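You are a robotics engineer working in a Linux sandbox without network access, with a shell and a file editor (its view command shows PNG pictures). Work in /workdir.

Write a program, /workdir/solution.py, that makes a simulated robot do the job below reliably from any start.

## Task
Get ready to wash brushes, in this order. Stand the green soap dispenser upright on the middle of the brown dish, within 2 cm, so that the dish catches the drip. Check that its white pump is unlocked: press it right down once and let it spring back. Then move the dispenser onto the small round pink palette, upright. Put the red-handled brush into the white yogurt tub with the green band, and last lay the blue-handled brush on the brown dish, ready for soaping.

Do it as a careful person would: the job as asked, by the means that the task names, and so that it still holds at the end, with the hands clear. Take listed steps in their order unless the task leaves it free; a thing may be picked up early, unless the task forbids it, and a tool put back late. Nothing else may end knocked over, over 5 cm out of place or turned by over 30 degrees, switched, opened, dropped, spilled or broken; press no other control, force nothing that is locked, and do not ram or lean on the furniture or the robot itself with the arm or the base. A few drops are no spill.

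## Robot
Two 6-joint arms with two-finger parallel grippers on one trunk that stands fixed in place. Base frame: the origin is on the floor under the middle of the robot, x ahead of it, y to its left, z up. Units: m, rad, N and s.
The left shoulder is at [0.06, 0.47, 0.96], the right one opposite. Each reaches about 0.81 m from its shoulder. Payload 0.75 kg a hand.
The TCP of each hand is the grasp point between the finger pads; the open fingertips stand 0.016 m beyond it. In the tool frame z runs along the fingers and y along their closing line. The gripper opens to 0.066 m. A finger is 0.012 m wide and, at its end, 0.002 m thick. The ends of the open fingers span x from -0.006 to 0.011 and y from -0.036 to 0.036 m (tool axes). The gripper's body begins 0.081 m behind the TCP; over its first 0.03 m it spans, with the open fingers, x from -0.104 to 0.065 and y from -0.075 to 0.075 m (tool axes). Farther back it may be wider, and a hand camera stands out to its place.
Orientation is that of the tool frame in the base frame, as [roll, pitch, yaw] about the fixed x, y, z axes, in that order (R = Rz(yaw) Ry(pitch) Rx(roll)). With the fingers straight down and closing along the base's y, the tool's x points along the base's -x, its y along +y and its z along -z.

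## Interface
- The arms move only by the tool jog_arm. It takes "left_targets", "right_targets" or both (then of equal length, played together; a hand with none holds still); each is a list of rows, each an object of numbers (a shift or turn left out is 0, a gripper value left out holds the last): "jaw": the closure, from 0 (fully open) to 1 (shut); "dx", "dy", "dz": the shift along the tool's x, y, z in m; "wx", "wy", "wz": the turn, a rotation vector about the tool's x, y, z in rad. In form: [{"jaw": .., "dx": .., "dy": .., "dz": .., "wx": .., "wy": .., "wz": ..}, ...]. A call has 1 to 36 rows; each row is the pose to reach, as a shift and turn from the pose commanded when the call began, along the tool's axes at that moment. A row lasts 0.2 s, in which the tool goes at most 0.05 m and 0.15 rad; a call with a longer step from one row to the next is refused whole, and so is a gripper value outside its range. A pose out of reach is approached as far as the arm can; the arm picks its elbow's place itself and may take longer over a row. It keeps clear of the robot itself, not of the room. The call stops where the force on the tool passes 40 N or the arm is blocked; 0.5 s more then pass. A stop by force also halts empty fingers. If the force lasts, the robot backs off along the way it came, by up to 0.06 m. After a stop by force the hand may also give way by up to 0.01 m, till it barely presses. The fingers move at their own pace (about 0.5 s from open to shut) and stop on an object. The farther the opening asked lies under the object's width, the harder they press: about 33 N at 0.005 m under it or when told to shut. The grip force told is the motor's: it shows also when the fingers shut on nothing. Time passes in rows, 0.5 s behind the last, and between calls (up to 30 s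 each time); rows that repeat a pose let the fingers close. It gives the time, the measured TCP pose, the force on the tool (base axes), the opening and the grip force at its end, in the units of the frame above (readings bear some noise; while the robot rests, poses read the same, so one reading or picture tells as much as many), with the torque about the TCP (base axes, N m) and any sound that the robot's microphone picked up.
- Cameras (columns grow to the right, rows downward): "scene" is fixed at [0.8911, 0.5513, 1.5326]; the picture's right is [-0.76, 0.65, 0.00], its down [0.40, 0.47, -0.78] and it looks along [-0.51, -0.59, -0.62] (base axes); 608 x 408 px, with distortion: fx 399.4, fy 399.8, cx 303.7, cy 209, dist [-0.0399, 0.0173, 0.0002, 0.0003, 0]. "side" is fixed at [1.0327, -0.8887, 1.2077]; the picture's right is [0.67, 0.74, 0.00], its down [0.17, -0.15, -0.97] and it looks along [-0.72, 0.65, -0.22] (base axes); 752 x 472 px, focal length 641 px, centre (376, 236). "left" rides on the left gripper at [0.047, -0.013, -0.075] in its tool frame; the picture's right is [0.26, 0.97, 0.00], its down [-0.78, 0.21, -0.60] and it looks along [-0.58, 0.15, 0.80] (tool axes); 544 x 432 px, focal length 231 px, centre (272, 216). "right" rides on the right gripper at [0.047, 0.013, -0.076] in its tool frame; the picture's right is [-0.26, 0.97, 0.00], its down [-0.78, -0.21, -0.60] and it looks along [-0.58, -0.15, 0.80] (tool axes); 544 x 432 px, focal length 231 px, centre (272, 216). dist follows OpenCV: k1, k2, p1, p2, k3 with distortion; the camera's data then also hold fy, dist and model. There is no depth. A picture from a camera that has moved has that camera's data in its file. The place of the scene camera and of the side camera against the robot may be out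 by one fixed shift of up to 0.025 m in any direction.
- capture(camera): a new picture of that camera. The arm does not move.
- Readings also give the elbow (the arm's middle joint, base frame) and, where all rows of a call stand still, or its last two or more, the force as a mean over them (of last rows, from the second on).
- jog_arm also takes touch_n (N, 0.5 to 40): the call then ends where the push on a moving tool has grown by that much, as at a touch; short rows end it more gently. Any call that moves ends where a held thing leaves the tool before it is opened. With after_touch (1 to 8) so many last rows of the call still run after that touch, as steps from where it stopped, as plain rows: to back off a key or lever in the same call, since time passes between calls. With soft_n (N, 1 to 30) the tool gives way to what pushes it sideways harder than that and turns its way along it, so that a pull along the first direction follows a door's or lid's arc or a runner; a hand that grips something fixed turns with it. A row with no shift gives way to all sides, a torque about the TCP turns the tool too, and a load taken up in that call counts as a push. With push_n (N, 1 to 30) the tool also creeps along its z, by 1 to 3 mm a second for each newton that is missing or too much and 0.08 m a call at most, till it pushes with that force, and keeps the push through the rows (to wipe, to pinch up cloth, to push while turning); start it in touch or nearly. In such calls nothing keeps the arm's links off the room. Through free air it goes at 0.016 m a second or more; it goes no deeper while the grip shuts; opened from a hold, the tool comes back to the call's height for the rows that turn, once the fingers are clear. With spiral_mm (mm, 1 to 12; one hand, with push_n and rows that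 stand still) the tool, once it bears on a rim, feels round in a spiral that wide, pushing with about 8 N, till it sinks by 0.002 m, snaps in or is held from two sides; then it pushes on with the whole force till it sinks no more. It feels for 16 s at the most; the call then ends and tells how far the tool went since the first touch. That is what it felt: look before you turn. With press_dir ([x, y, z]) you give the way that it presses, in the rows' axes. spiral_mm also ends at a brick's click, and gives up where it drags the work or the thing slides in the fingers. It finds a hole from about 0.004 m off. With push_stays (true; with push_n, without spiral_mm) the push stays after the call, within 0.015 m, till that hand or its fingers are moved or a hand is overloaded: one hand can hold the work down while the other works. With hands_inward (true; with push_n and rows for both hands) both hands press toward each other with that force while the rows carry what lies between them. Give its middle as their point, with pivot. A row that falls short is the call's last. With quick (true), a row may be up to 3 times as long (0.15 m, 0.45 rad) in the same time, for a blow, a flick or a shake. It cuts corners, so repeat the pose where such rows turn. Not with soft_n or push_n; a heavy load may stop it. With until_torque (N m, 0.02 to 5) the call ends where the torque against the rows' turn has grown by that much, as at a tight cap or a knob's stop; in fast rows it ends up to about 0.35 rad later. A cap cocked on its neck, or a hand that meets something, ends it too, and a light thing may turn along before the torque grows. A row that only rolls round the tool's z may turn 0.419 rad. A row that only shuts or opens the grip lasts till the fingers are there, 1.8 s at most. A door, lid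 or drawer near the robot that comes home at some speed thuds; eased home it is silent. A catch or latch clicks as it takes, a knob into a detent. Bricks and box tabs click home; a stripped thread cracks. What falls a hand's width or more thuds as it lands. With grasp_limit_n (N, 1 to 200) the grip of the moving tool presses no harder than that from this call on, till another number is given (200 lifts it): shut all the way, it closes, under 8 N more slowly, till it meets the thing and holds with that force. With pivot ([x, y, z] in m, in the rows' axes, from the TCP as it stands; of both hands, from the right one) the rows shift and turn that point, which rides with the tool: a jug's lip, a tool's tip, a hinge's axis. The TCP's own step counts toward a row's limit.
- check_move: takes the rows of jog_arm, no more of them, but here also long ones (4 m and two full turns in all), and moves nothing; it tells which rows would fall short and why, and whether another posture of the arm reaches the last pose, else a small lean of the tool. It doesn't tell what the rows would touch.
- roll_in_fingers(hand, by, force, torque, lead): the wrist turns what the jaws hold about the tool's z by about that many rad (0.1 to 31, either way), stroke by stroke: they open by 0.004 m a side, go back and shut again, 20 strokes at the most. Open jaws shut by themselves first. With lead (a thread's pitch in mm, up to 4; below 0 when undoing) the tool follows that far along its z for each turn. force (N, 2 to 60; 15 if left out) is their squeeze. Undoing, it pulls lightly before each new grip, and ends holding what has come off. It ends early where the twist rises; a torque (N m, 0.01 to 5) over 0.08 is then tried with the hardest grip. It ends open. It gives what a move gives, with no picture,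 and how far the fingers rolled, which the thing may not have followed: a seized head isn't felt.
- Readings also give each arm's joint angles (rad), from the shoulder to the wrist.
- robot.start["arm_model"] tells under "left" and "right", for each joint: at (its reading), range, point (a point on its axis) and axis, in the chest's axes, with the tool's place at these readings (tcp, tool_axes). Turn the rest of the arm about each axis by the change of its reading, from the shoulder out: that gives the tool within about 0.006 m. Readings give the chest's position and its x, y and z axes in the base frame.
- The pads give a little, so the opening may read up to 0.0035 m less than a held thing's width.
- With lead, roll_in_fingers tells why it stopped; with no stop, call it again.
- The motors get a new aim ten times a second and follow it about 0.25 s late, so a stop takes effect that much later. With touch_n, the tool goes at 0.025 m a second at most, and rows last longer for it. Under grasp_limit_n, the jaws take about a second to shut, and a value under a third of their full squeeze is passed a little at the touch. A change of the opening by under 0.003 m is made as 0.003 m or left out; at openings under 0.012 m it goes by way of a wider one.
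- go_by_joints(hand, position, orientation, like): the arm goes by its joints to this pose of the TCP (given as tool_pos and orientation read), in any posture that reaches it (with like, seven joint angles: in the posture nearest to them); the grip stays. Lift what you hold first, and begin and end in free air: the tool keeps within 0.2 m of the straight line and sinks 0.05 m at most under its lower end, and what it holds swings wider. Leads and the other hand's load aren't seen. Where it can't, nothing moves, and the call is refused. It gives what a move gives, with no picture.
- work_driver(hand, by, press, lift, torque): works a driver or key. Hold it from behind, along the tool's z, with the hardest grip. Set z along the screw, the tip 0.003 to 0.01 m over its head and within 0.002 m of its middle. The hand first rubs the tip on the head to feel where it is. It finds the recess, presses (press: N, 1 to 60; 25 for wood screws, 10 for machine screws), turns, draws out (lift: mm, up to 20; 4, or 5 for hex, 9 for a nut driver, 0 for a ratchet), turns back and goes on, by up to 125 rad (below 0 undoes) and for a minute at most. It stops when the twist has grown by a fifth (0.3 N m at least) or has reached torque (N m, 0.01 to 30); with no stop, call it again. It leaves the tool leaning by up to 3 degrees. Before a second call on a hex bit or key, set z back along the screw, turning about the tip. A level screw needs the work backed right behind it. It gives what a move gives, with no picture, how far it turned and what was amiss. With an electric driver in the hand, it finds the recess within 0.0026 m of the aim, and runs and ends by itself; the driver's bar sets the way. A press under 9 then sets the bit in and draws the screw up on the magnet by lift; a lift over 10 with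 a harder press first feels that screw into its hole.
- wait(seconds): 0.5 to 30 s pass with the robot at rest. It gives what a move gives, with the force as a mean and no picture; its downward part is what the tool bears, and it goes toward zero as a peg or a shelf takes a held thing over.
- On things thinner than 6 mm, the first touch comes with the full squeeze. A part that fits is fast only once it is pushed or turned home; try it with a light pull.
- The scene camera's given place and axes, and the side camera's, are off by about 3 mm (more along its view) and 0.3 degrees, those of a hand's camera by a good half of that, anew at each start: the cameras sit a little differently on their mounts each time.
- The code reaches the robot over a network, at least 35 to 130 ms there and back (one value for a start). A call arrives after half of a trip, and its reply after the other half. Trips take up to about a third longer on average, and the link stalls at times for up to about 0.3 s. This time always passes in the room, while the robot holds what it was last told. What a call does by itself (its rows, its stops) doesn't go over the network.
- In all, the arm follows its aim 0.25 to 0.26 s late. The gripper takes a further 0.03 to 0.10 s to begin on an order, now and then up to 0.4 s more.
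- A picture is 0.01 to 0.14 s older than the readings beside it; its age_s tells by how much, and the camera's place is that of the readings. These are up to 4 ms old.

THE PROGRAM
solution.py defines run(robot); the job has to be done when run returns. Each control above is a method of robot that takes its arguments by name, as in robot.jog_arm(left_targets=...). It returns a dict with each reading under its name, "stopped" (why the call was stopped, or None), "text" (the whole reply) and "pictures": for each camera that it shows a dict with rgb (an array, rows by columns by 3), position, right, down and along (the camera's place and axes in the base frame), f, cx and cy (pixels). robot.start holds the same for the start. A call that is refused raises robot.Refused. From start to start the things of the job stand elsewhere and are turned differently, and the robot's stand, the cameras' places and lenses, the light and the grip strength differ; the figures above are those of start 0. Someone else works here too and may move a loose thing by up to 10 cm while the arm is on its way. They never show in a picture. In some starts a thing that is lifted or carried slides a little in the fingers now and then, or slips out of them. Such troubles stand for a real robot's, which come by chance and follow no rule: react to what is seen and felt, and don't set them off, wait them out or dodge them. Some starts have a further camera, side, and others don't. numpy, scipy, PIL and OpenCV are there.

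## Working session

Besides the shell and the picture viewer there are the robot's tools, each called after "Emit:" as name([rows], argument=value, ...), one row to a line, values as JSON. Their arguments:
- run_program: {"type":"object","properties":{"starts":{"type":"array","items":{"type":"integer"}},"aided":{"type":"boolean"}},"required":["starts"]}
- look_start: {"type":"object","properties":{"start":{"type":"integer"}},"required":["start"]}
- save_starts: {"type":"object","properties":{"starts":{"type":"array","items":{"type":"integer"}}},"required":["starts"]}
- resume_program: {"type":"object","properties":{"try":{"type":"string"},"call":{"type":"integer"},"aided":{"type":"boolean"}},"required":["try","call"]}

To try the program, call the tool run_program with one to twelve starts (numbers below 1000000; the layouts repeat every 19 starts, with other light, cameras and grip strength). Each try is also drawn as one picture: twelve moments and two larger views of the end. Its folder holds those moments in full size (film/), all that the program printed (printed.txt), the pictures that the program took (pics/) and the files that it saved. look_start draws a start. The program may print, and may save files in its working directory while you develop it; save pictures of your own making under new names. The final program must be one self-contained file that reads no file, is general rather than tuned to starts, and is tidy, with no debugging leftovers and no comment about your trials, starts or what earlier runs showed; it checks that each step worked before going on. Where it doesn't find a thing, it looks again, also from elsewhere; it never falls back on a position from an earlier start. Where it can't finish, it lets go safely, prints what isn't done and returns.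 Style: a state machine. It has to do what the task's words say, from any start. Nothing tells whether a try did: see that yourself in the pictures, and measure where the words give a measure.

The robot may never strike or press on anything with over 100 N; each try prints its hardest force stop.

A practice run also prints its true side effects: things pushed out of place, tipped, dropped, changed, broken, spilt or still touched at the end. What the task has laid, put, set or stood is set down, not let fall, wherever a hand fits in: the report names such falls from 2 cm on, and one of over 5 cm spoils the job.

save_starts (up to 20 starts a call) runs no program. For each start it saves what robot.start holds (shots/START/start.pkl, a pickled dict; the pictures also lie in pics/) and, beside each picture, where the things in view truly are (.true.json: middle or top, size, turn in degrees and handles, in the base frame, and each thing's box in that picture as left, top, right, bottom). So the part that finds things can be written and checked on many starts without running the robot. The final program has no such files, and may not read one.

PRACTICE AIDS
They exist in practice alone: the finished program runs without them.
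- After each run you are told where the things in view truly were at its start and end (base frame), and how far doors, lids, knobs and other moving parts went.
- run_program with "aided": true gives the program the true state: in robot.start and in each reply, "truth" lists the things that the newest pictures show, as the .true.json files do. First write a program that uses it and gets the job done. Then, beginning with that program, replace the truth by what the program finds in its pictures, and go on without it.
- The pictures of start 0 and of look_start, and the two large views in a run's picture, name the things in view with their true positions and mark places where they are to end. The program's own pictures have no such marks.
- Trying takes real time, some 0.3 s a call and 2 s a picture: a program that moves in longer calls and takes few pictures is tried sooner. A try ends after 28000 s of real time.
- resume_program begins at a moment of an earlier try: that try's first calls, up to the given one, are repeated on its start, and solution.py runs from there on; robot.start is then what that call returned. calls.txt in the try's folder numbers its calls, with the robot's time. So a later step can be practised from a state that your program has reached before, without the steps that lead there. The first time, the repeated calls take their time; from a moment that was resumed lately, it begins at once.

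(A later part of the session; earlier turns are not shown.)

```bash
cd /workdir; cut -c1-170 $(ls -d runs/* | tail -1)/notes.txt | grep -v "T glazed"
```

```text
3 left joint [ 1.7  0.3 -2.1  2.7 -0.6  0.7] [-0.663   0.7172  0.5658  0.0026  1.8065  0.0202]
5 left joint [ 1.3 -1.4 -3.1  3.9  7.9  3.7] [-0.399   0.4372  1.1044 -0.0012  1.6456  1.5005]
7 left joint [-2.1  0.8  2.5 -3.1 -5.3 -1.8] [-0.4713  0.0063  1.8041 -0.3087  0.9111  0.6122]
10 right joint [ 2.1  1.1 -1.1 -2.9 -1.6 -4.8] [ 0.4161  0.4182  1.0116 -0.0075  1.6823 -1.5565]
12 right joint [ 0.2  1.  -1.4  0.5  2.2  2.1] [ 0.7028  0.6991  0.5883 -0.0025  1.7419 -0.0549]
14 right joint [-1.1 -1.1  1.5  3.5 -3.3 -0.8] [ 0.5195 -0.1172  1.9181 -0.0578  0.7849  0.051 ]
16 soap dispenser [ 0.5505 -0.2859  0.7784] 1.0105849503139597 [0.0004 0.0005 0.0003 0.004  0.0033 0.0121]
16 brown dish [ 0.6038 -0.0395  0.7773] 1.0972069023012676 [0.0002 0.0002 0.0002 0.0025 0.0026 0.001 ]
16 pink palette [ 0.3958 -0.1782  0.7805] 1.0202487398838174 [0.0002 0.0002 0.0002 0.0028 0.0029 0.001 ]
17 right joint [-1.   1.6  2.6 11.7 -1.   4.2] [ 0.6765  0.323   2.0903 -2.0067  0.63    2.3741]
19 [ 0.5495 -0.2859  0.7785] 0.8951865440348581 [0.001  0.0008 0.0002 0.0075 0.0104 0.0482]
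21 right line [-1.5 -1.2 -1.9  1.2  3.2  4.9] [ 1.  -0.7 -0.6 -1.1  2.2 -1. ] [-9.6, -6.3, 2.5] 0.066
22    T soap dispenser [0.551, -0.283, 0.848] 90.0 0 None
22    T soap dispenser pump [0.551, -0.293, 0.938] None None -0.0
23 width 0.0281 33.3
24    T soap dispenser [0.551, -0.283, 0.849] 90.0 0 None
24    T soap dispenser pump [0.551, -0.292, 0.938] None None -0.0
28 right line [ -1.5  -0.2 -12.1  -7.3  26.1  -1.2] [-0.2  0.6 -1.5  1.9  5.  -0.6] [3.7, 2.5, -10.6] 0.0281
32 right line [ -1.1  -2.  -10.4 -13.9  12.9  -5.5] [ 0.6 -0.7 -0.7  8.2  4.5 -1.4] [6.9, 8.2, -10.0] 0.0281
33 left joint [-0.3  0.3  0.7  2.7  0.4  1.3] [-0.7575  0.4372  1.3871 -0.0108  0.9184  0.0112]
36    T soap dispenser [0.604, -0.037, 0.89] 105.0 1 None
36    T soap dispenser pump [0.605, -0.047, 0.979] None None -0.0
36 held [  10.4    5.6    1.    79.4 -235.6   98.4] 0.5028851147925499 [0.0031 0.0014 0.0007 0.0304 0.019  0.0779]
36 held [  1.3  -0.8   1.5  -6.5 -24.7  98.1] 1.0399770169778437 [0.0007 0.0007 0.0005 0.0096 0.0075 0.0211]
36 held [  1.6  -1.2   1.4 -19.4 -32.3  98.3] 0.7665308890348836 [0.0007 0.0006 0.0004 0.0083 0.0077 0.0198]
38 right line [ -2.5  -1.5  -8.3 -12.9  14.7  -1.4] [-1.   0.   1.   4.3  1.2  2.8] [2.7, 5.4, -9.3] 0.0281
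38    T soap dispenser [0.603, -0.036, 0.864] 105.0 2 None
38    T soap dispenser pump [0.607, -0.047, 0.954] None None -0.0
39 right line [ 0.6 -0.2 -0.8  2.4  1.2 -3.9] [ 0.6 -0.2 -0.8  2.4  1.2 -3.9] [-10.7, -12.6, 2.7] 0.0281
39    T soap dispenser [0.604, -0.036, 0.859] 105.0 2 None
39    T soap dispenser pump [0.608, -0.048, 0.948] None None -0.0
40 right line [ 0.6  0.1  0.5  3.1 -2.4  0.2] [ 0.6  0.1  0.5  3.1 -2.4  0.2] [-1.1, 0.9, 1.6] 0.0281
40    T soap dispenser [0.605, -0.036, 0.856] 105.0 2 None
40    T soap dispenser pump [0.608, -0.047, 0.946] None None -0.0
41 right line [ 0.8  0.4  3.6  1.6 -8.8  2. ] [ 0.8  0.4  3.6  1.6 -8.8  2. ] [2.7, 5.1, 3.2] 0.0281
41    T soap dispenser [0.605, -0.035, 0.855] 105.0 1 None
41    T soap dispenser pump [0.608, -0.047, 0.945] None None -0.0
42    T soap dispenser [0.604, -0.033, 0.855] 105.0 0 None
42    T soap dispenser pump [0.607, -0.043, 0.944] None None -0.0
46 right line [  1.1   0.5  11.1  12.1 -16.4  -1.2] [-0.3  0.5 -0.8 -5.3  3.6  4.1] [-2.6, -2.9, 4.0] 0.066
49    T soap dispenser [0.604, -0.033, 0.855] 105.0 0 None
49    T soap dispenser pump [0.607, -0.043, 0.944] None None -0.0
49 placed [0.0016 0.0026 0.0076] [-0.0088  0.0003  1.    ] 1.0334242199176533 [0.0007 0.0005 0.0002 0.006  0.0067 0.0251]
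53 right line [ 1.3 -0.6  4.8  8.6 -3.2 -1.1] [ 1.  -0.4  0.8  0.1 -3.6 -3.3] [2.7, 1.2, 4.7] 0.0
55 right line [-0.1 -0.1  2.   4.  -3.5 -4.5] [ 0.3  0.3  0.3  2.4 -1.9 -4.3] [-11.5, -11.6, 2.1] 0.0
59 right line [ 0.5  0.4  0.2 -0.1 -4.1  1.1] [ 0.5  0.4  0.2 -0.1 -4.1  1.1] [-1.0, -0.2, 4.8] 0.0
60    T soap dispenser [0.604, -0.033, 0.855] 105.0 0 None
60    T soap dispenser pump [0.607, -0.043, 0.944] None None 0.0003
61 right line [  0.8   0.    2.9   2.8 -11.4  -1.1] [  0.8   0.    2.9   2.8 -11.4  -1.1] [1.7, 3.7, 6.9] 0.0
62    T soap dispenser [0.604, -0.033, 0.855] 105.0 0 None
62    T soap dispenser pump [0.607, -0.043, 0.943] None None 0.0013
65 right line [ 0.5  0.2  5.2  7.4 -7.7 -1.4] [ 0.5  0.2  5.2  7.4 -7.7 -1.4] [-3.1, -3.8, 5.3] 0.0
66    T soap dispenser [0.604, -0.033, 0.855] 105.0 0 None
66    T soap dispenser pump [0.607, -0.043, 0.942] None None 0.0027
67 right line [  1.4   0.2   9.4   7.5 -15.7   0.1] [  1.4   0.2   9.4   7.5 -15.7   0.1] [-1.3, 0.1, 7.8] 0.0
68    T soap dispenser [0.604, -0.033, 0.855] 105.0 0 None
68    T soap dispenser pump [0.607, -0.043, 0.942] None None 0.0026
69 right line [  1.6  -0.4  12.2  10.6 -19.4  -1.4] [  1.6  -0.4  12.2  10.6 -19.4  -1.4] [2.2, 2.0, 9.5] 0.0
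70    T soap dispenser [0.604, -0.033, 0.855] 105.0 0 None
70    T soap dispenser pump [0.607, -0.043, 0.941] None None 0.0036
71 right line [  0.6   1.5  14.8  11.2 -22.9   6.6] [  0.6   1.5  14.8  11.2 -22.9   6.6] [-2.8, -4.3, 8.6] 0.0
72    T soap dispenser [0.604, -0.033, 0.855] 105.0 0 None
72    T soap dispenser pump [0.607, -0.043, 0.939] None None 0.0052
75 right line [  0.2   2.5  17.9  10.1 -31.7   8.4] [  0.2   2.5  17.9  10.1 -31.7   8.4] [-4.3, -6.7, 10.3] 0.0
76    T soap dispenser [0.604, -0.033, 0.855] 105.0 0 None
76    T soap dispenser pump [0.607, -0.043, 0.939] None None 0.0056
77 right line [  1.8   1.8  21.6  23.  -34.9   2.9] [  1.8   1.8  21.6  23.  -34.9   2.9] [1.0, 2.4, 12.4] 0.0
78    T soap dispenser [0.604, -0.033, 0.855] 105.0 0 None
78    T soap dispenser pump [0.607, -0.043, 0.938] None None 0.0059
79 right line [  1.7   1.7  24.2  17.8 -39.5   6.4] [  1.7   1.7  24.2  17.8 -39.5   6.4] [-0.4, -1.0, 12.8] 0.0
80    T soap dispenser [0.604, -0.033, 0.855] 105.0 0 None
80    T soap dispenser pump [0.607, -0.043, 0.937] None None 0.007
84 right line [-0.  -0.4 -1.9 -3.5  1.   0.5] [ 0.9  0.6  0.9 -0.5 -0.6 -0.9] [-0.5, -2.3, -6.8] 0.0
84    T soap dispenser [0.604, -0.033, 0.855] 105.0 0 None
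84    T soap dispenser pump [0.607, -0.043, 0.944] None None -0.0
```

```bash
cd /workdir/dev; ls -la . parts ../runs; wc -l parts/*.py; cat parts/p1_geom.py
```

```text
.:
total 987848
drwxr-xr-x 3 agent agent      4096 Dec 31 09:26 .
drwxr-xr-x 8 agent agent      4096 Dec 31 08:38 ..
-rw-r--r-- 1 agent agent 949522950 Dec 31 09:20 V4.pkl
-rw-r--r-- 1 agent agent      1971 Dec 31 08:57 an1.py
-rw-r--r-- 1 agent agent       839 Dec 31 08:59 an2.py
-rw-r--r-- 1 agent agent      1373 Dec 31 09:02 an3.py
-rw-r--r-- 1 agent agent       676 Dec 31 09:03 an4.py
-rw-r--r-- 1 agent agent      1509 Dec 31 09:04 an5.py
-rw-r--r-- 1 agent agent       926 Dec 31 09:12 an6.py
-rw-r--r-- 1 agent agent      1250 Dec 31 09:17 an7.py
-rw-r--r-- 1 agent agent      2163 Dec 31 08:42 base0.py
-rw-r--r-- 1 agent agent      1199 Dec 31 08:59 cam0.py
-rw-r--r-- 1 agent agent  52928237 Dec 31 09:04 d4.pkl
-rw-r--r-- 1 agent agent       303 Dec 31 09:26 dbg.py
-rw-r--r-- 1 agent agent      1044 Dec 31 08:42 e1.py
-rw-r--r-- 1 agent agent      1160 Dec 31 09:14 e2.py
-rw-r--r-- 1 agent agent      3440 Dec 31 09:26 e3.py
-rw-r--r-- 1 agent agent       585 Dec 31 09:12 ed.py
-rw-r--r-- 1 agent agent      8259 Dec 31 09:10 gt3.pkl
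-rw-r--r-- 1 agent agent      1932 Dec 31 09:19 lib.py
-rw-r--r-- 1 agent agent   8970841 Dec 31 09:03 map0.pkl
-rw-r--r-- 1 agent agent       628 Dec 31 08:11 mont.py
drwxr-xr-x 2 agent agent      4096 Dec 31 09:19 parts
-rw-r--r-- 1 agent agent      3370 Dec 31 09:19 shape.py
-rw-r--r-- 1 agent agent       512 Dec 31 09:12 t2.py
-rw-r--r-- 1 agent agent       827 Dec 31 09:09 t3.py
-rw-r--r-- 1 agent agent      2707 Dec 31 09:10 t4.py
-rw-r--r-- 1 agent agent      1113 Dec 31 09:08 t_cal.py
-rw-r--r-- 1 agent agent      1151 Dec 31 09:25 t_det.py
-rw-r--r-- 1 agent agent      3733 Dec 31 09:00 tmap.py

../runs:
total 32
drwxr-xr-x 8 agent agent 4096 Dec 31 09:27 .
drwxr-xr-x 8 agent agent 4096 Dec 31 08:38 ..
drwxr-xr-x 4 agent agent 4096 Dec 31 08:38 003_start0
drwxr-xr-x 4 agent agent 4096 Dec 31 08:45 004_start0
drwxr-xr-x 4 agent agent 4096 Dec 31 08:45 004_start19
drwxr-xr-x 4 agent agent 4096 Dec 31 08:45 004_start38
drwxr-xr-x 4 agent agent 4096 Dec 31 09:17 005_start1
drwxr-xr-x 4 agent agent 4096 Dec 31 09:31 006_start0

parts:
total 52
drwxr-xr-x 2 agent agent  4096 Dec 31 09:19 .
drwxr-xr-x 3 agent agent  4096 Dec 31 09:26 ..
-rw-r--r-- 1 agent agent  5908 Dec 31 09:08 p1_geom.py
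-rw-r--r-- 1 agent agent 12283 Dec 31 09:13 p2_view.py
-rw-r--r-- 1 agent agent  5317 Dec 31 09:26 p3_arm.py
-rw-r--r-- 1 agent agent 12803 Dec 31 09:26 p4_things.py
  163 parts/p1_geom.py
  223 parts/p2_view.py
  111 parts/p3_arm.py
  221 parts/p4_things.py
  718 total
"""Get ready to wash brushes.

The arms and cameras are first calibrated against the speckles of the table top. A state machine then
looks at the things, plans each move with models of them and of the arms, and checks each step's result.
Poses are 4x4 matrices in the base frame; units are m, rad and N.
"""
import itertools

import cv2
import numpy as np
from scipy.spatial.transform import Rotation

HANDS = ('left', 'right')
OTHER = {'left': 'right', 'right': 'left'}
TABLE_Z = 0.78                                  # nominal: the calibration takes up the difference
AREA = (0.2, 1.0, -0.65, 0.65)                  # x and y limits of the part of the table that is looked at
UP = np.array([0.0, 0.0, 1.0])
DEG = np.pi / 180


class Setback(Exception):
    """A step did not work; it can be tried again after a new look."""


# ---------------------------------------------------------------- geometry

def rot_x(a):
    c, s = np.cos(a), np.sin(a)
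    return np.array([[1, 0, 0], [0, c, -s], [0, s, c]])


def rot_y(a):
    c, s = np.cos(a), np.sin(a)
    return np.array([[c, 0, s], [0, 1, 0], [-s, 0, c]])


def rot_z(a):
    c, s = np.cos(a), np.sin(a)
    return np.array([[c, -s, 0], [s, c, 0], [0, 0, 1]])


def rot_of(vector):
    return cv2.Rodrigues(np.array(vector, float))[0]


def vector_of(rotation):
    return cv2.Rodrigues(np.ascontiguousarray(rotation))[0].ravel()


def pose(rotation=np.eye(3), place=(0, 0, 0)):
    out = np.eye(4)
    out[:3, :3], out[:3, 3] = rotation, place
    return out


def inverse(frame):
    return pose(frame[:3, :3].T, -frame[:3, :3].T @ frame[:3, 3])


def apply(frame, points):
    return np.asarray(points) @ frame[:3, :3].T + frame[:3, 3]


def shifted(frame, shift):
    return pose(frame[:3, :3], frame[:3, 3] + shift)


def nudged(frame, step):
    """The frame after a shift and a turn about its own origin, both in base axes."""
    return pose(rot_of(step[3:]) @ frame[:3, :3], frame[:3, 3] + step[:3])


def gap(start, end):
    """The step that nudges one frame onto another."""
    return np.concatenate([end[:3, 3] - start[:3, 3], vector_of(end[:3, :3] @ start[:3, :3].T)])


def norm(vectors):
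    return np.linalg.norm(vectors, axis=-1)


def heading(vector):
    return np.arctan2(vector[1], vector[0])


def wrap(angle):
    return (angle + np.pi) % (2 * np.pi) - np.pi


def ramp(value, zero, one):
    return np.clip((value - zero) / (one - zero), 0, 1)


def pointing(yaw, pitch, roll=0.0):
    """Tool axes with the fingers toward yaw and pitched down, the hand camera on the under side."""
    return rot_z(yaw) @ rot_y(np.pi / 2 + pitch) @ rot_z(roll)


# ---------------------------------------------------------------- kinematics

class Kinematics:
    """One arm. Its joints: waist, upper arm from upright, elbow bend, forearm roll, wrist bend, wrist roll."""

    LOW = np.array([-3.0, -1.55, 0.12, -2.95, 0.12, -3.02])
    HIGH = np.array([3.0, 1.385, 2.8, 2.95, 2.16, 3.02])
    # Expected size of the errors: joint zeros, sag under the links' weight, shoulder place, camera mount.
    ERROR_SIZE = np.array([0.035] * 6 + [0.002] * 3 + [0.004] * 3 + [0.002] * 3 + [0.003] * 3)

    def __init__(self, model, chest):
        points = np.array(model['point'])
        self.shoulder = points[1] + chest
        self.upper, self.fore = norm(points[3] - points[1]), norm(points[5] - points[3])
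        self.hand = norm(np.array(model['tcp']) - points[5])
        self.errors = np.zeros(len(self.ERROR_SIZE))

    def chain(self, q):
        """Elbow, wrist and tool frame of an ideal arm."""
        waist = rot_z(q[0])
        forearm = waist @ rot_y(q[1] + q[2])
        elbow = self.shoulder + self.upper * waist @ [np.sin(q[1]), 0, np.cos(q[1])]
        wrist = elbow + self.fore * forearm[:, 2]
        axes = forearm @ rot_z(q[3]) @ rot_y(q[4]) @ rot_z(q[5])
        return elbow, wrist, pose(axes, wrist + self.hand * axes[:, 2])

    def ideal_joints(self, tool, flipped=False):
        """Joints of an ideal arm for a tool frame; the elbow is straight where it is out of reach."""
        wrist = tool[:3, 3] - self.hand * tool[:3, 2] - self.shoulder
        waist = heading(wrist)
        bend = np.arccos(min(1, (wrist @ wrist - self.upper ** 2 - self.fore ** 2) / (2 * self.upper * self.fore)))
        lean = (np.arctan2(np.hypot(wrist[0], wrist[1]), wrist[2])
                - np.arctan2(self.fore * np.sin(bend), self.upper + self.fore * np.cos(bend)))
        rest = (rot_z(waist) @ rot_y(lean + bend)).T @ tool[:3, :3]
        sign = -1 if flipped else 1
        return np.array([waist, lean, bend, heading(sign * rest[:, 2]), sign * np.arccos(min(1, rest[2, 2])),
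                         np.arctan2(sign * rest[2, 1], -sign * rest[2, 0])])

    @staticmethod
    def loads(q):
        """Rough torques of the links' weight on shoulder, elbow and wrist."""
        s, c = np.sin(q[1] + q[2]), np.cos(q[1] + q[2])
        elbow = 4.2 * s + 0.9 * (s * np.cos(q[4]) + c * np.cos(q[3]) * np.sin(q[4]))
        return elbow + 7.0 * np.sin(q[1]), elbow, 0.9 * (s * np.cos(q[3]) * np.cos(q[4]) + c * np.sin(q[4]))

    def _joint_errors(self, q, errors):
        out = errors[:6].copy()
        out[[1, 2, 4]] += errors[6:9] * self.loads(q)
        return out

    def tool(self, q, errors=None):
        """Where the tool truly is when the joints read q."""
        errors = self.errors if errors is None else errors
        return shifted(self.chain(q + self._joint_errors(q, errors))[2], errors[9:12])

    def joints(self, tool):
        """The joint readings that truly bring the tool to this frame."""
        q = self.ideal_joints(shifted(tool, -self.errors[9:12]))
        return q - self._joint_errors(q - self.errors[:6], self.errors) if q[2] > 0 else q

    def margin(self, q):
        """How far the joints are inside their usable range."""
        return min(np.min(q - self.LOW), np.min(self.HIGH - q))
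```

```bash
cd /workdir/dev; cat parts/p2_view.py parts/p3_arm.py
```

```text
# ---------------------------------------------------------------- pictures

def colour_maps(rgb):
    """For each colour of interest, how well each pixel matches it (0 to 1)."""
    hue, sat, val = cv2.split(cv2.cvtColor(rgb / np.float32(255), cv2.COLOR_RGB2HSV))

    def tint(low, high, soft):
        return ramp(np.abs((hue - (low + high) / 2 + 180) % 360 - 180), (high - low) / 2 + soft, (high - low) / 2)

    lit = ramp(val, 0.10, 0.18)
    return {
        'green': tint(90, 165, 20) * ramp(sat, 0.25, 0.42) * lit,
        'pink': tint(295, 335, 15) * ramp(sat, 0.15, 0.30) * ramp(val, 0.25, 0.35),
        'red': tint(-12, 10, 9) * ramp(sat, 0.42, 0.58) * ramp(val, 0.25, 0.35),
        'blue': tint(205, 240, 15) * ramp(sat, 0.25, 0.42) * ramp(val, 0.18, 0.28),
        'brown': tint(3, 26, 7) * ramp(sat, 0.12, 0.22) * ramp(sat, 0.82, 0.70) * ramp(val, 0.18, 0.28),
        'white': ramp(sat, 0.30, 0.18) * ramp(val, 0.30, 0.42),
        'grey': ramp(sat, 0.30, 0.18),
        'wood': tint(36, 60, 5) * ramp(sat, 0.15, 0.28) * ramp(val, 0.25, 0.38),
        'black': ramp(val, 0.40, 0.30) * ramp(sat * val, 0.12, 0.07),
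    }


class View:
    """A picture and the camera's pose for it (axes: right, down, along)."""

    def __init__(self, camera, picture, q=None, read_tool=None):
        self.camera, self.q = camera, q
        self.rgb = cv2.GaussianBlur(np.asarray(picture['rgb'], np.float32), (0, 0), 0.6)
        self.colours = colour_maps(self.rgb)
        self.focal = np.array([picture['f'], picture.get('fy', picture['f'])])
        self.centre = np.array([picture['cx'], picture['cy']]) - 0.5
        self.distortion = np.array(picture.get('dist', np.zeros(5)), float)
        axes = np.column_stack([picture['right'], picture['down'], picture['along']])
        self.frame = pose(Rotation.from_matrix(axes).as_matrix(), picture['position'])
        self.mount = self.frame if q is None else inverse(read_tool) @ self.frame

    def _distort(self, x, y):
        k1, k2, p1, p2, k3 = self.distortion
        r = np.minimum(x * x + y * y, 3.0)
        gain = 1 + r * (k1 + r * (k2 + r * k3))
        return np.stack([x * gain + 2 * p1 * x * y + p2 * (r + 2 * x * x),
                         y * gain + 2 * p2 * x * y + p1 * (r + 2 * y * y)], -1)

    def project(self, points):
        local = (points - self.frame[:3, 3]) @ self.frame[:3, :3]
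        flat = np.clip(local[..., :2] / np.maximum(local[..., 2:], 1e-4), -8, 8)
        if self.distortion.any():
            flat = self._distort(flat[..., 0], flat[..., 1])
        return flat * self.focal + self.centre

    def rays(self, pixels):
        """Directions of pixels in the camera's own axes."""
        seen = flat = (pixels - self.centre) / self.focal
        for _ in range(6):
            flat = flat + seen - self._distort(flat[..., 0], flat[..., 1])
        return np.concatenate([flat, np.ones_like(flat[..., :1])], -1)

    def at_height(self, rays, z):
        directions = rays @ self.frame[:3, :3].T
        return self.frame[:3, 3] + directions * (z - self.frame[2, 3]) / np.minimum(directions[..., 2:], -1e-4)

    def shows(self, pixels):
        rows, columns = self.rgb.shape[:2]
        return ((pixels > 1) & (pixels < [columns - 2, rows - 2])).all(-1)

    @staticmethod
    def sample(image, pixels):
        """The image's values at a two-dimensional array of pixels."""
        return cv2.remap(image, pixels.astype(np.float32), None, cv2.INTER_LINEAR, borderMode=cv2.BORDER_REPLICATE)

    def bare_table(self):
        """A mask of the pixels that show the table top, speckles included."""
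        wood = (cv2.blur(self.colours['wood'], (5, 5)) > 0.6).astype(np.uint8)
        return cv2.morphologyEx(wood, cv2.MORPH_CLOSE, np.ones((5, 5), np.uint8))


# ---------------------------------------------------------------- calibration

class Calibration:
    """Finds the errors of the arms and cameras that make all pictures of the table top agree."""

    CELL = 0.002
    PATCH = 14
    SCENE_ERROR_SIZE = np.array([0.015] * 3 + [0.004] * 3)
    HEIGHT_ERROR_SIZE = 0.01
    PLAY = np.array([0.0004] * 3 + [0.0007] * 3)        # what the arm's model may miss in a single picture

    def __init__(self, kinematics):
        self.kinematics = kinematics
        self.scene_error = np.zeros(6)
        self.views, self.textures, self.plays, self.ties = [], [], [], []
        x, y = np.meshgrid(np.arange(*AREA[:2], self.CELL), np.arange(*AREA[2:], self.CELL), indexing='ij')
        self.grid = np.dstack([x, y, np.full_like(x, TABLE_Z)])
        size = len(Kinematics.ERROR_SIZE)
        self.slots = {'scene': slice(0, 6), 'left': slice(6, 6 + size), 'right': slice(6 + size, 6 + 2 * size)}
        spread = np.diag(np.r_[self.SCENE_ERROR_SIZE, Kinematics.ERROR_SIZE, Kinematics.ERROR_SIZE] ** 2)
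        heights = [2, 6 + 11, 6 + size + 11]
        spread[np.ix_(heights, heights)] += self.HEIGHT_ERROR_SIZE ** 2
        self.prior = np.linalg.inv(spread)

    def _errors(self, camera):
        return self.scene_error if camera == 'scene' else self.kinematics[camera].errors

    def camera_frame(self, view, errors=None):
        errors = self._errors(view.camera) if errors is None else errors
        if view.camera == 'scene':
            return nudged(view.mount, errors)
        return self.kinematics[view.camera].tool(view.q, errors) @ nudged(view.mount, errors[12:])

    def count(self, camera):
        return sum(view.camera == camera for view in self.views)

    def _texture(self, view):
        """The fine pattern of the table from above, where it is valid, each cell's pixel, and the pose used."""
        pixels = view.project(self.grid)
        offset = self.grid - view.frame[:3, 3]
        footprint = (offset @ view.frame[:3, 2]) ** 2 / view.focal[0] / (view.frame[2, 3] - TABLE_Z)
        bare = view.sample(cv2.erode(view.bare_table(), np.ones((5, 5), np.uint8)), pixels) > 0
        valid = (bare & view.shows(pixels) & (footprint < 0.008)).astype(np.float32)
        image = np.log(view.sample(view.rgb, pixels) + 40) * valid[..., None]
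        fine, coarse = (cv2.GaussianBlur(image, (0, 0), s) / (cv2.GaussianBlur(valid, (0, 0), s)[..., None] + 1e-4)
                        for s in (0.7, 3.0))
        detail = (fine - coarse) * valid[..., None]
        power, axes = np.linalg.eigh(detail.reshape(-1, 3).T @ detail.reshape(-1, 3) / (valid.sum() + 1))
        detail = detail @ (axes / np.sqrt(power + 0.02 * power.max() + 1e-8) @ axes.T)
        return np.tanh(detail / 2).astype(np.float32), valid, pixels.astype(np.float32), view.frame

    def _old_texture(self, index):
        if norm(gap(self.textures[index][3], self.views[index].frame)) > 0.002:
            self.textures[index] = self._texture(self.views[index])
        return self.textures[index]

    def _match(self, new, old, reach):
        """Pairs of pixels that show the same spot of the table."""
        half, rim = self.PATCH, self.PATCH + reach
        cover = np.minimum(*(cv2.blur(texture[1], (2 * half + 1,) * 2) for texture in (new, old)))
        padded = cv2.copyMakeBorder(old[0], rim, rim, rim, rim, cv2.BORDER_CONSTANT)
        energy = np.sqrt(cv2.blur((padded ** 2).sum(2), (2 * half + 1,) * 2) + 0.04) * (2 * half + 1)
        cells = (np.argwhere(cover[half:-half:half, half:-half:half] > 0.65) + 1) * half
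        here, there = [], []
        for i, j in cells[::len(cells) // 200 + 1]:
            patch = new[0][i - half:i + half + 1, j - half:j + half + 1]
            score = cv2.matchTemplate(padded[i:i + 2 * rim + 1, j:j + 2 * rim + 1], patch, cv2.TM_CCORR)
            score /= energy[i + half:, j + half:][:2 * reach + 1, :2 * reach + 1] * (np.linalg.norm(patch) + 1e-6)
            a, b = np.unravel_index(score.argmax(), score.shape)
            if score[a, b] > 0.3 and 0 < a < 2 * reach and 0 < b < 2 * reach:
                peak = [0.5 * (s[0] - s[2]) / (s[0] + s[2] - 2 * s[1] - 1e-9)
                        for s in (score[a, b - 1:b + 2], score[a - 1:a + 2, b])]
                here.append((j, i))
                there.append((j + b - reach + peak[0], i + a - reach + peak[1]))
        if len(here) < 14:
            return None
        here, there = np.float32(here), np.float32(there)
        good = cv2.findHomography(here, there, cv2.RANSAC, 0.7 + reach / 40)[1].ravel() > 0
        if good.sum() < max(14, 0.25 * len(here)):
            return None
        return View.sample(new[2], here[None, good])[0], View.sample(old[2], there[None, good])[0]

    def add(self, view):
        """Tie a picture to the earlier ones and fit all errors anew. Tells whether it could be tied."""
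        view.frame = self.camera_frame(view)
        index, settled = len(self.views), len(self.ties)
        reaches = (45, 6, 4) if self.count(view.camera) == 0 else (20, 4) if self.count(view.camera) < 4 else (5,)
        self.views.append(view)
        self.plays.append(np.zeros(6))
        for reach in reaches:
            texture = self._texture(view)
            overlaps = [(texture[1] * old[1]).sum() for old in self.textures]
            matches = [(k, self._match(texture, self._old_texture(k), reach)) for k in np.argsort(overlaps)[::-1][:4]]
            ties = [(index, view.rays(m[0]), k, self.views[k].rays(m[1])) for k, m in matches if m is not None]
            if not ties:
                break
            self.ties[settled:] = ties
            self._solve()
        if ties or index == 0:
            self.textures.append(texture)
            return True
        del self.views[index:], self.plays[index:], self.ties[settled:]
        self._solve()
        view.frame = self.camera_frame(view)
        return False

    def _spots(self, index, rays):
        """Where rays meet the table, how that changes with the camera's pose, and how uncertain it is."""
        view = self.views[index]
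        spots = view.at_height(rays, TABLE_Z)
        arm = spots - view.frame[:3, 3]
        flatten = np.eye(3)[:2] - arm[:, :2, None] / arm[:, 2, None, None] * UP
        change = np.concatenate([flatten, np.cross(arm[:, None], flatten)], -1)
        per_pixel = flatten @ view.frame[:3, :2] * (arm @ view.frame[:3, 2] / view.focal[0])[:, None, None]
        return spots[:, :2], change, per_pixel @ per_pixel.transpose(0, 2, 1) * 0.3 ** 2 + np.eye(2) * 0.0002 ** 2

    def _solve(self):
        shared, count = len(self.prior), len(self.views)
        prior = np.diag(np.r_[np.zeros(shared), np.tile(self.PLAY ** -2.0, count)])
        prior[:shared, :shared] = self.prior
        for tolerance in (300, 30, 3, 2):
            to_poses = np.hstack([np.zeros((6 * count, shared)), np.eye(6 * count)])
            for k, view in enumerate(self.views):
                errors, frame = self._errors(view.camera), self.camera_frame(view)
                to_poses[6 * k:6 * k + 6, self.slots[view.camera]] = np.transpose(
                    [gap(frame, self.camera_frame(view, errors + d)) / 1e-3 for d in np.eye(len(errors)) * 1e-3])
            normal, pull = np.zeros((6 * count, 6 * count)), np.zeros(6 * count)
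            for a, rays_a, b, rays_b in self.ties:
                spots_a, change_a, spread_a = self._spots(a, rays_a)
                spots_b, change_b, spread_b = self._spots(b, rays_b)
                whiten = np.linalg.inv(np.linalg.cholesky(spread_a + spread_b))
                miss = (whiten @ (spots_a - spots_b)[..., None])[..., 0]
                weight = (1 + (norm(miss) / tolerance) ** 2) ** -0.5
                rows = (whiten @ np.concatenate([change_a, -change_b], -1) * weight[:, None, None]).reshape(-1, 12)
                at = np.r_[6 * a:6 * a + 6, 6 * b:6 * b + 6]
                normal[np.ix_(at, at)] += rows.T @ rows
                pull[at] += rows.T @ (miss * weight[:, None]).ravel()
            state = np.concatenate([self._errors(camera) for camera in self.slots] + self.plays)
            state -= np.linalg.solve(to_poses.T @ normal @ to_poses + prior, to_poses.T @ pull + prior @ state)
            for camera, slot in self.slots.items():
                self._errors(camera)[:] = state[slot]
            self.plays = list(state[shared:].reshape(-1, 6))
            for view, play in zip(self.views, self.plays):
                view.frame = nudged(self.camera_frame(view), play)


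# ---------------------------------------------------------------- moving the arms

class Link:
    """The robot's controls and its latest readings."""

    def __init__(self, robot):
        self.robot, self.readings = robot, dict(robot.start)

    def call(self, control, **arguments):
        reply = getattr(self.robot, control)(**arguments)
        self.readings.update(reply)
        return reply


class Arm:
    """Drives one arm along paths of joint readings, leading each joint by what friction and sag take."""

    OPENING = 0.066
    MAX_ROWS = 36

    def __init__(self, link, hand):
        self.link, self.hand = link, hand
        self.kinematics = Kinematics(link.readings['arm_model'][hand], link.readings['chest position'])
        self.command, self.command_known = self.read_tool(), False
        # How far the command has to lead each joint when it moves down (first row) or up its range.
        self.leads = np.array([[-2.5, -32, -15, -2.5, -5, -3], [2.5, 0, 2, 2, 1.5, 3]]) / 1000
        self.rising = np.ones(6, int)

    def reading(self, name):
        return self.link.readings[f'{self.hand}_{name}']

    def read_tool(self):
        return pose(Rotation.from_euler('xyz', self.reading('orientation')).as_matrix(), self.reading('tool_pos'))

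    @property
    def q(self):
        return self.kinematics.ideal_joints(self.read_tool(), self.reading('joint angles')[5] < 0)

    @property
    def tool(self):
        return self.kinematics.tool(self.q)

    @property
    def width(self):
        return self.reading('grip_width')

    def send(self, commands, jaw=None, **options):
        """Jog through commanded tool frames, split into as many rows and calls as they need."""
        frames = [self.command]
        for command in commands:
            last = frames[-1]
            step = gap(last, command)
            count = int(max(norm(step[:3]) / 0.048, norm(step[3:]) / 0.135)) + 1
            frames += [nudged(last, step * k / count) for k in range(1, count)] + [command]
        del frames[0]
        while frames:
            steps = [gap(np.eye(4), inverse(self.command) @ frame) for frame in frames[:self.MAX_ROWS]]
            rows = [dict(zip(('dx', 'dy', 'dz', 'wx', 'wy', 'wz'), step.tolist()), **({} if jaw is None else {'jaw': jaw}))
                    for step in itertools.takewhile(lambda s: norm(s[3:]) < 1.5, steps)]
            reply = self.link.call('jog_arm', **{f'{self.hand}_targets': rows}, **options)
            self.command, frames = frames[len(rows) - 1], frames[len(rows):]
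            if reply['stopped'] or 'out of reach' in reply['text']:
                self.command, self.command_known = self.read_tool(), False
                raise Setback(f'the {self.hand} arm stopped: {reply["stopped"] or "out of reach"}')

    def synchronise(self):
        """In free air: give the arm an absolute command, so that later relative ones are exact."""
        command = self.kinematics.chain(self.q + self.leads.mean(0))[2]
        self.link.call('go_by_joints', hand=self.hand, position=command[:3, 3].tolist(),
                       orientation=Rotation.from_matrix(command[:3, :3]).as_euler('xyz').tolist(),
                       like=list(self.reading('joint angles')))
        self.command, self.command_known = command, True

    def follow(self, path, pace=0.03, learn=True, **options):
        """Move smoothly through joint readings, at most at pace (m a row)."""
        start = self.q
        path = np.vstack([start, path])
        frames = [self.kinematics.chain(q)[2] for q in path]
        steps = np.array([gap(a, b) for a, b in zip(frames, frames[1:])])
        lengths = np.max([norm(steps[:, :3]), 0.25 * norm(steps[:, 3:]), 0.15 * np.abs(np.diff(path, axis=0)).max(1)], 0)
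        covered = np.r_[0, np.cumsum(lengths + 1e-6)]
        for count in itertools.count(2):
            speeds = np.minimum(1, np.minimum(np.arange(count) + 0.7, np.arange(count)[::-1] + 0.4) / 3)
            if speeds.sum() * pace >= covered[-1]:
                break
        rows = np.transpose([np.interp(np.cumsum(speeds) / speeds.sum() * covered[-1], covered, q) for q in path.T])
        commands, turning_point = [], start
        for q in rows:
            self.rising = np.where(np.abs(q - turning_point) > 0.001, q > turning_point, self.rising)
            turning_point = np.where(self.rising, np.maximum(q, turning_point), np.minimum(q, turning_point))
            commands.append(self.kinematics.chain(q + self.leads[self.rising, range(6)])[2])
        self.send(commands, **options)
        if learn:
            lag = np.clip(path[-1] - self.q, -0.012, 0.012) * [0.2, 0.7, 0.5, 0.15, 0.3, 0.15]
            self.leads[self.rising, range(6)] += lag
            self.leads.sort(axis=0)

    def settle(self, tool, tolerance=0.0015):
        """Correct what is left between the tool and a frame close by."""
        for _ in range(3):
            miss = gap(self.tool, tool)
            if norm(miss[:3]) < tolerance and norm(miss[3:]) < 8 * tolerance:
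                return
            self.follow([self.kinematics.joints(tool)], 0.01)

    def grip(self, width, **options):
        """Set the opening; tells the opening reached."""
        self.send([self.command] * 4, jaw=1 - width / self.OPENING, **options)
        return self.width
```

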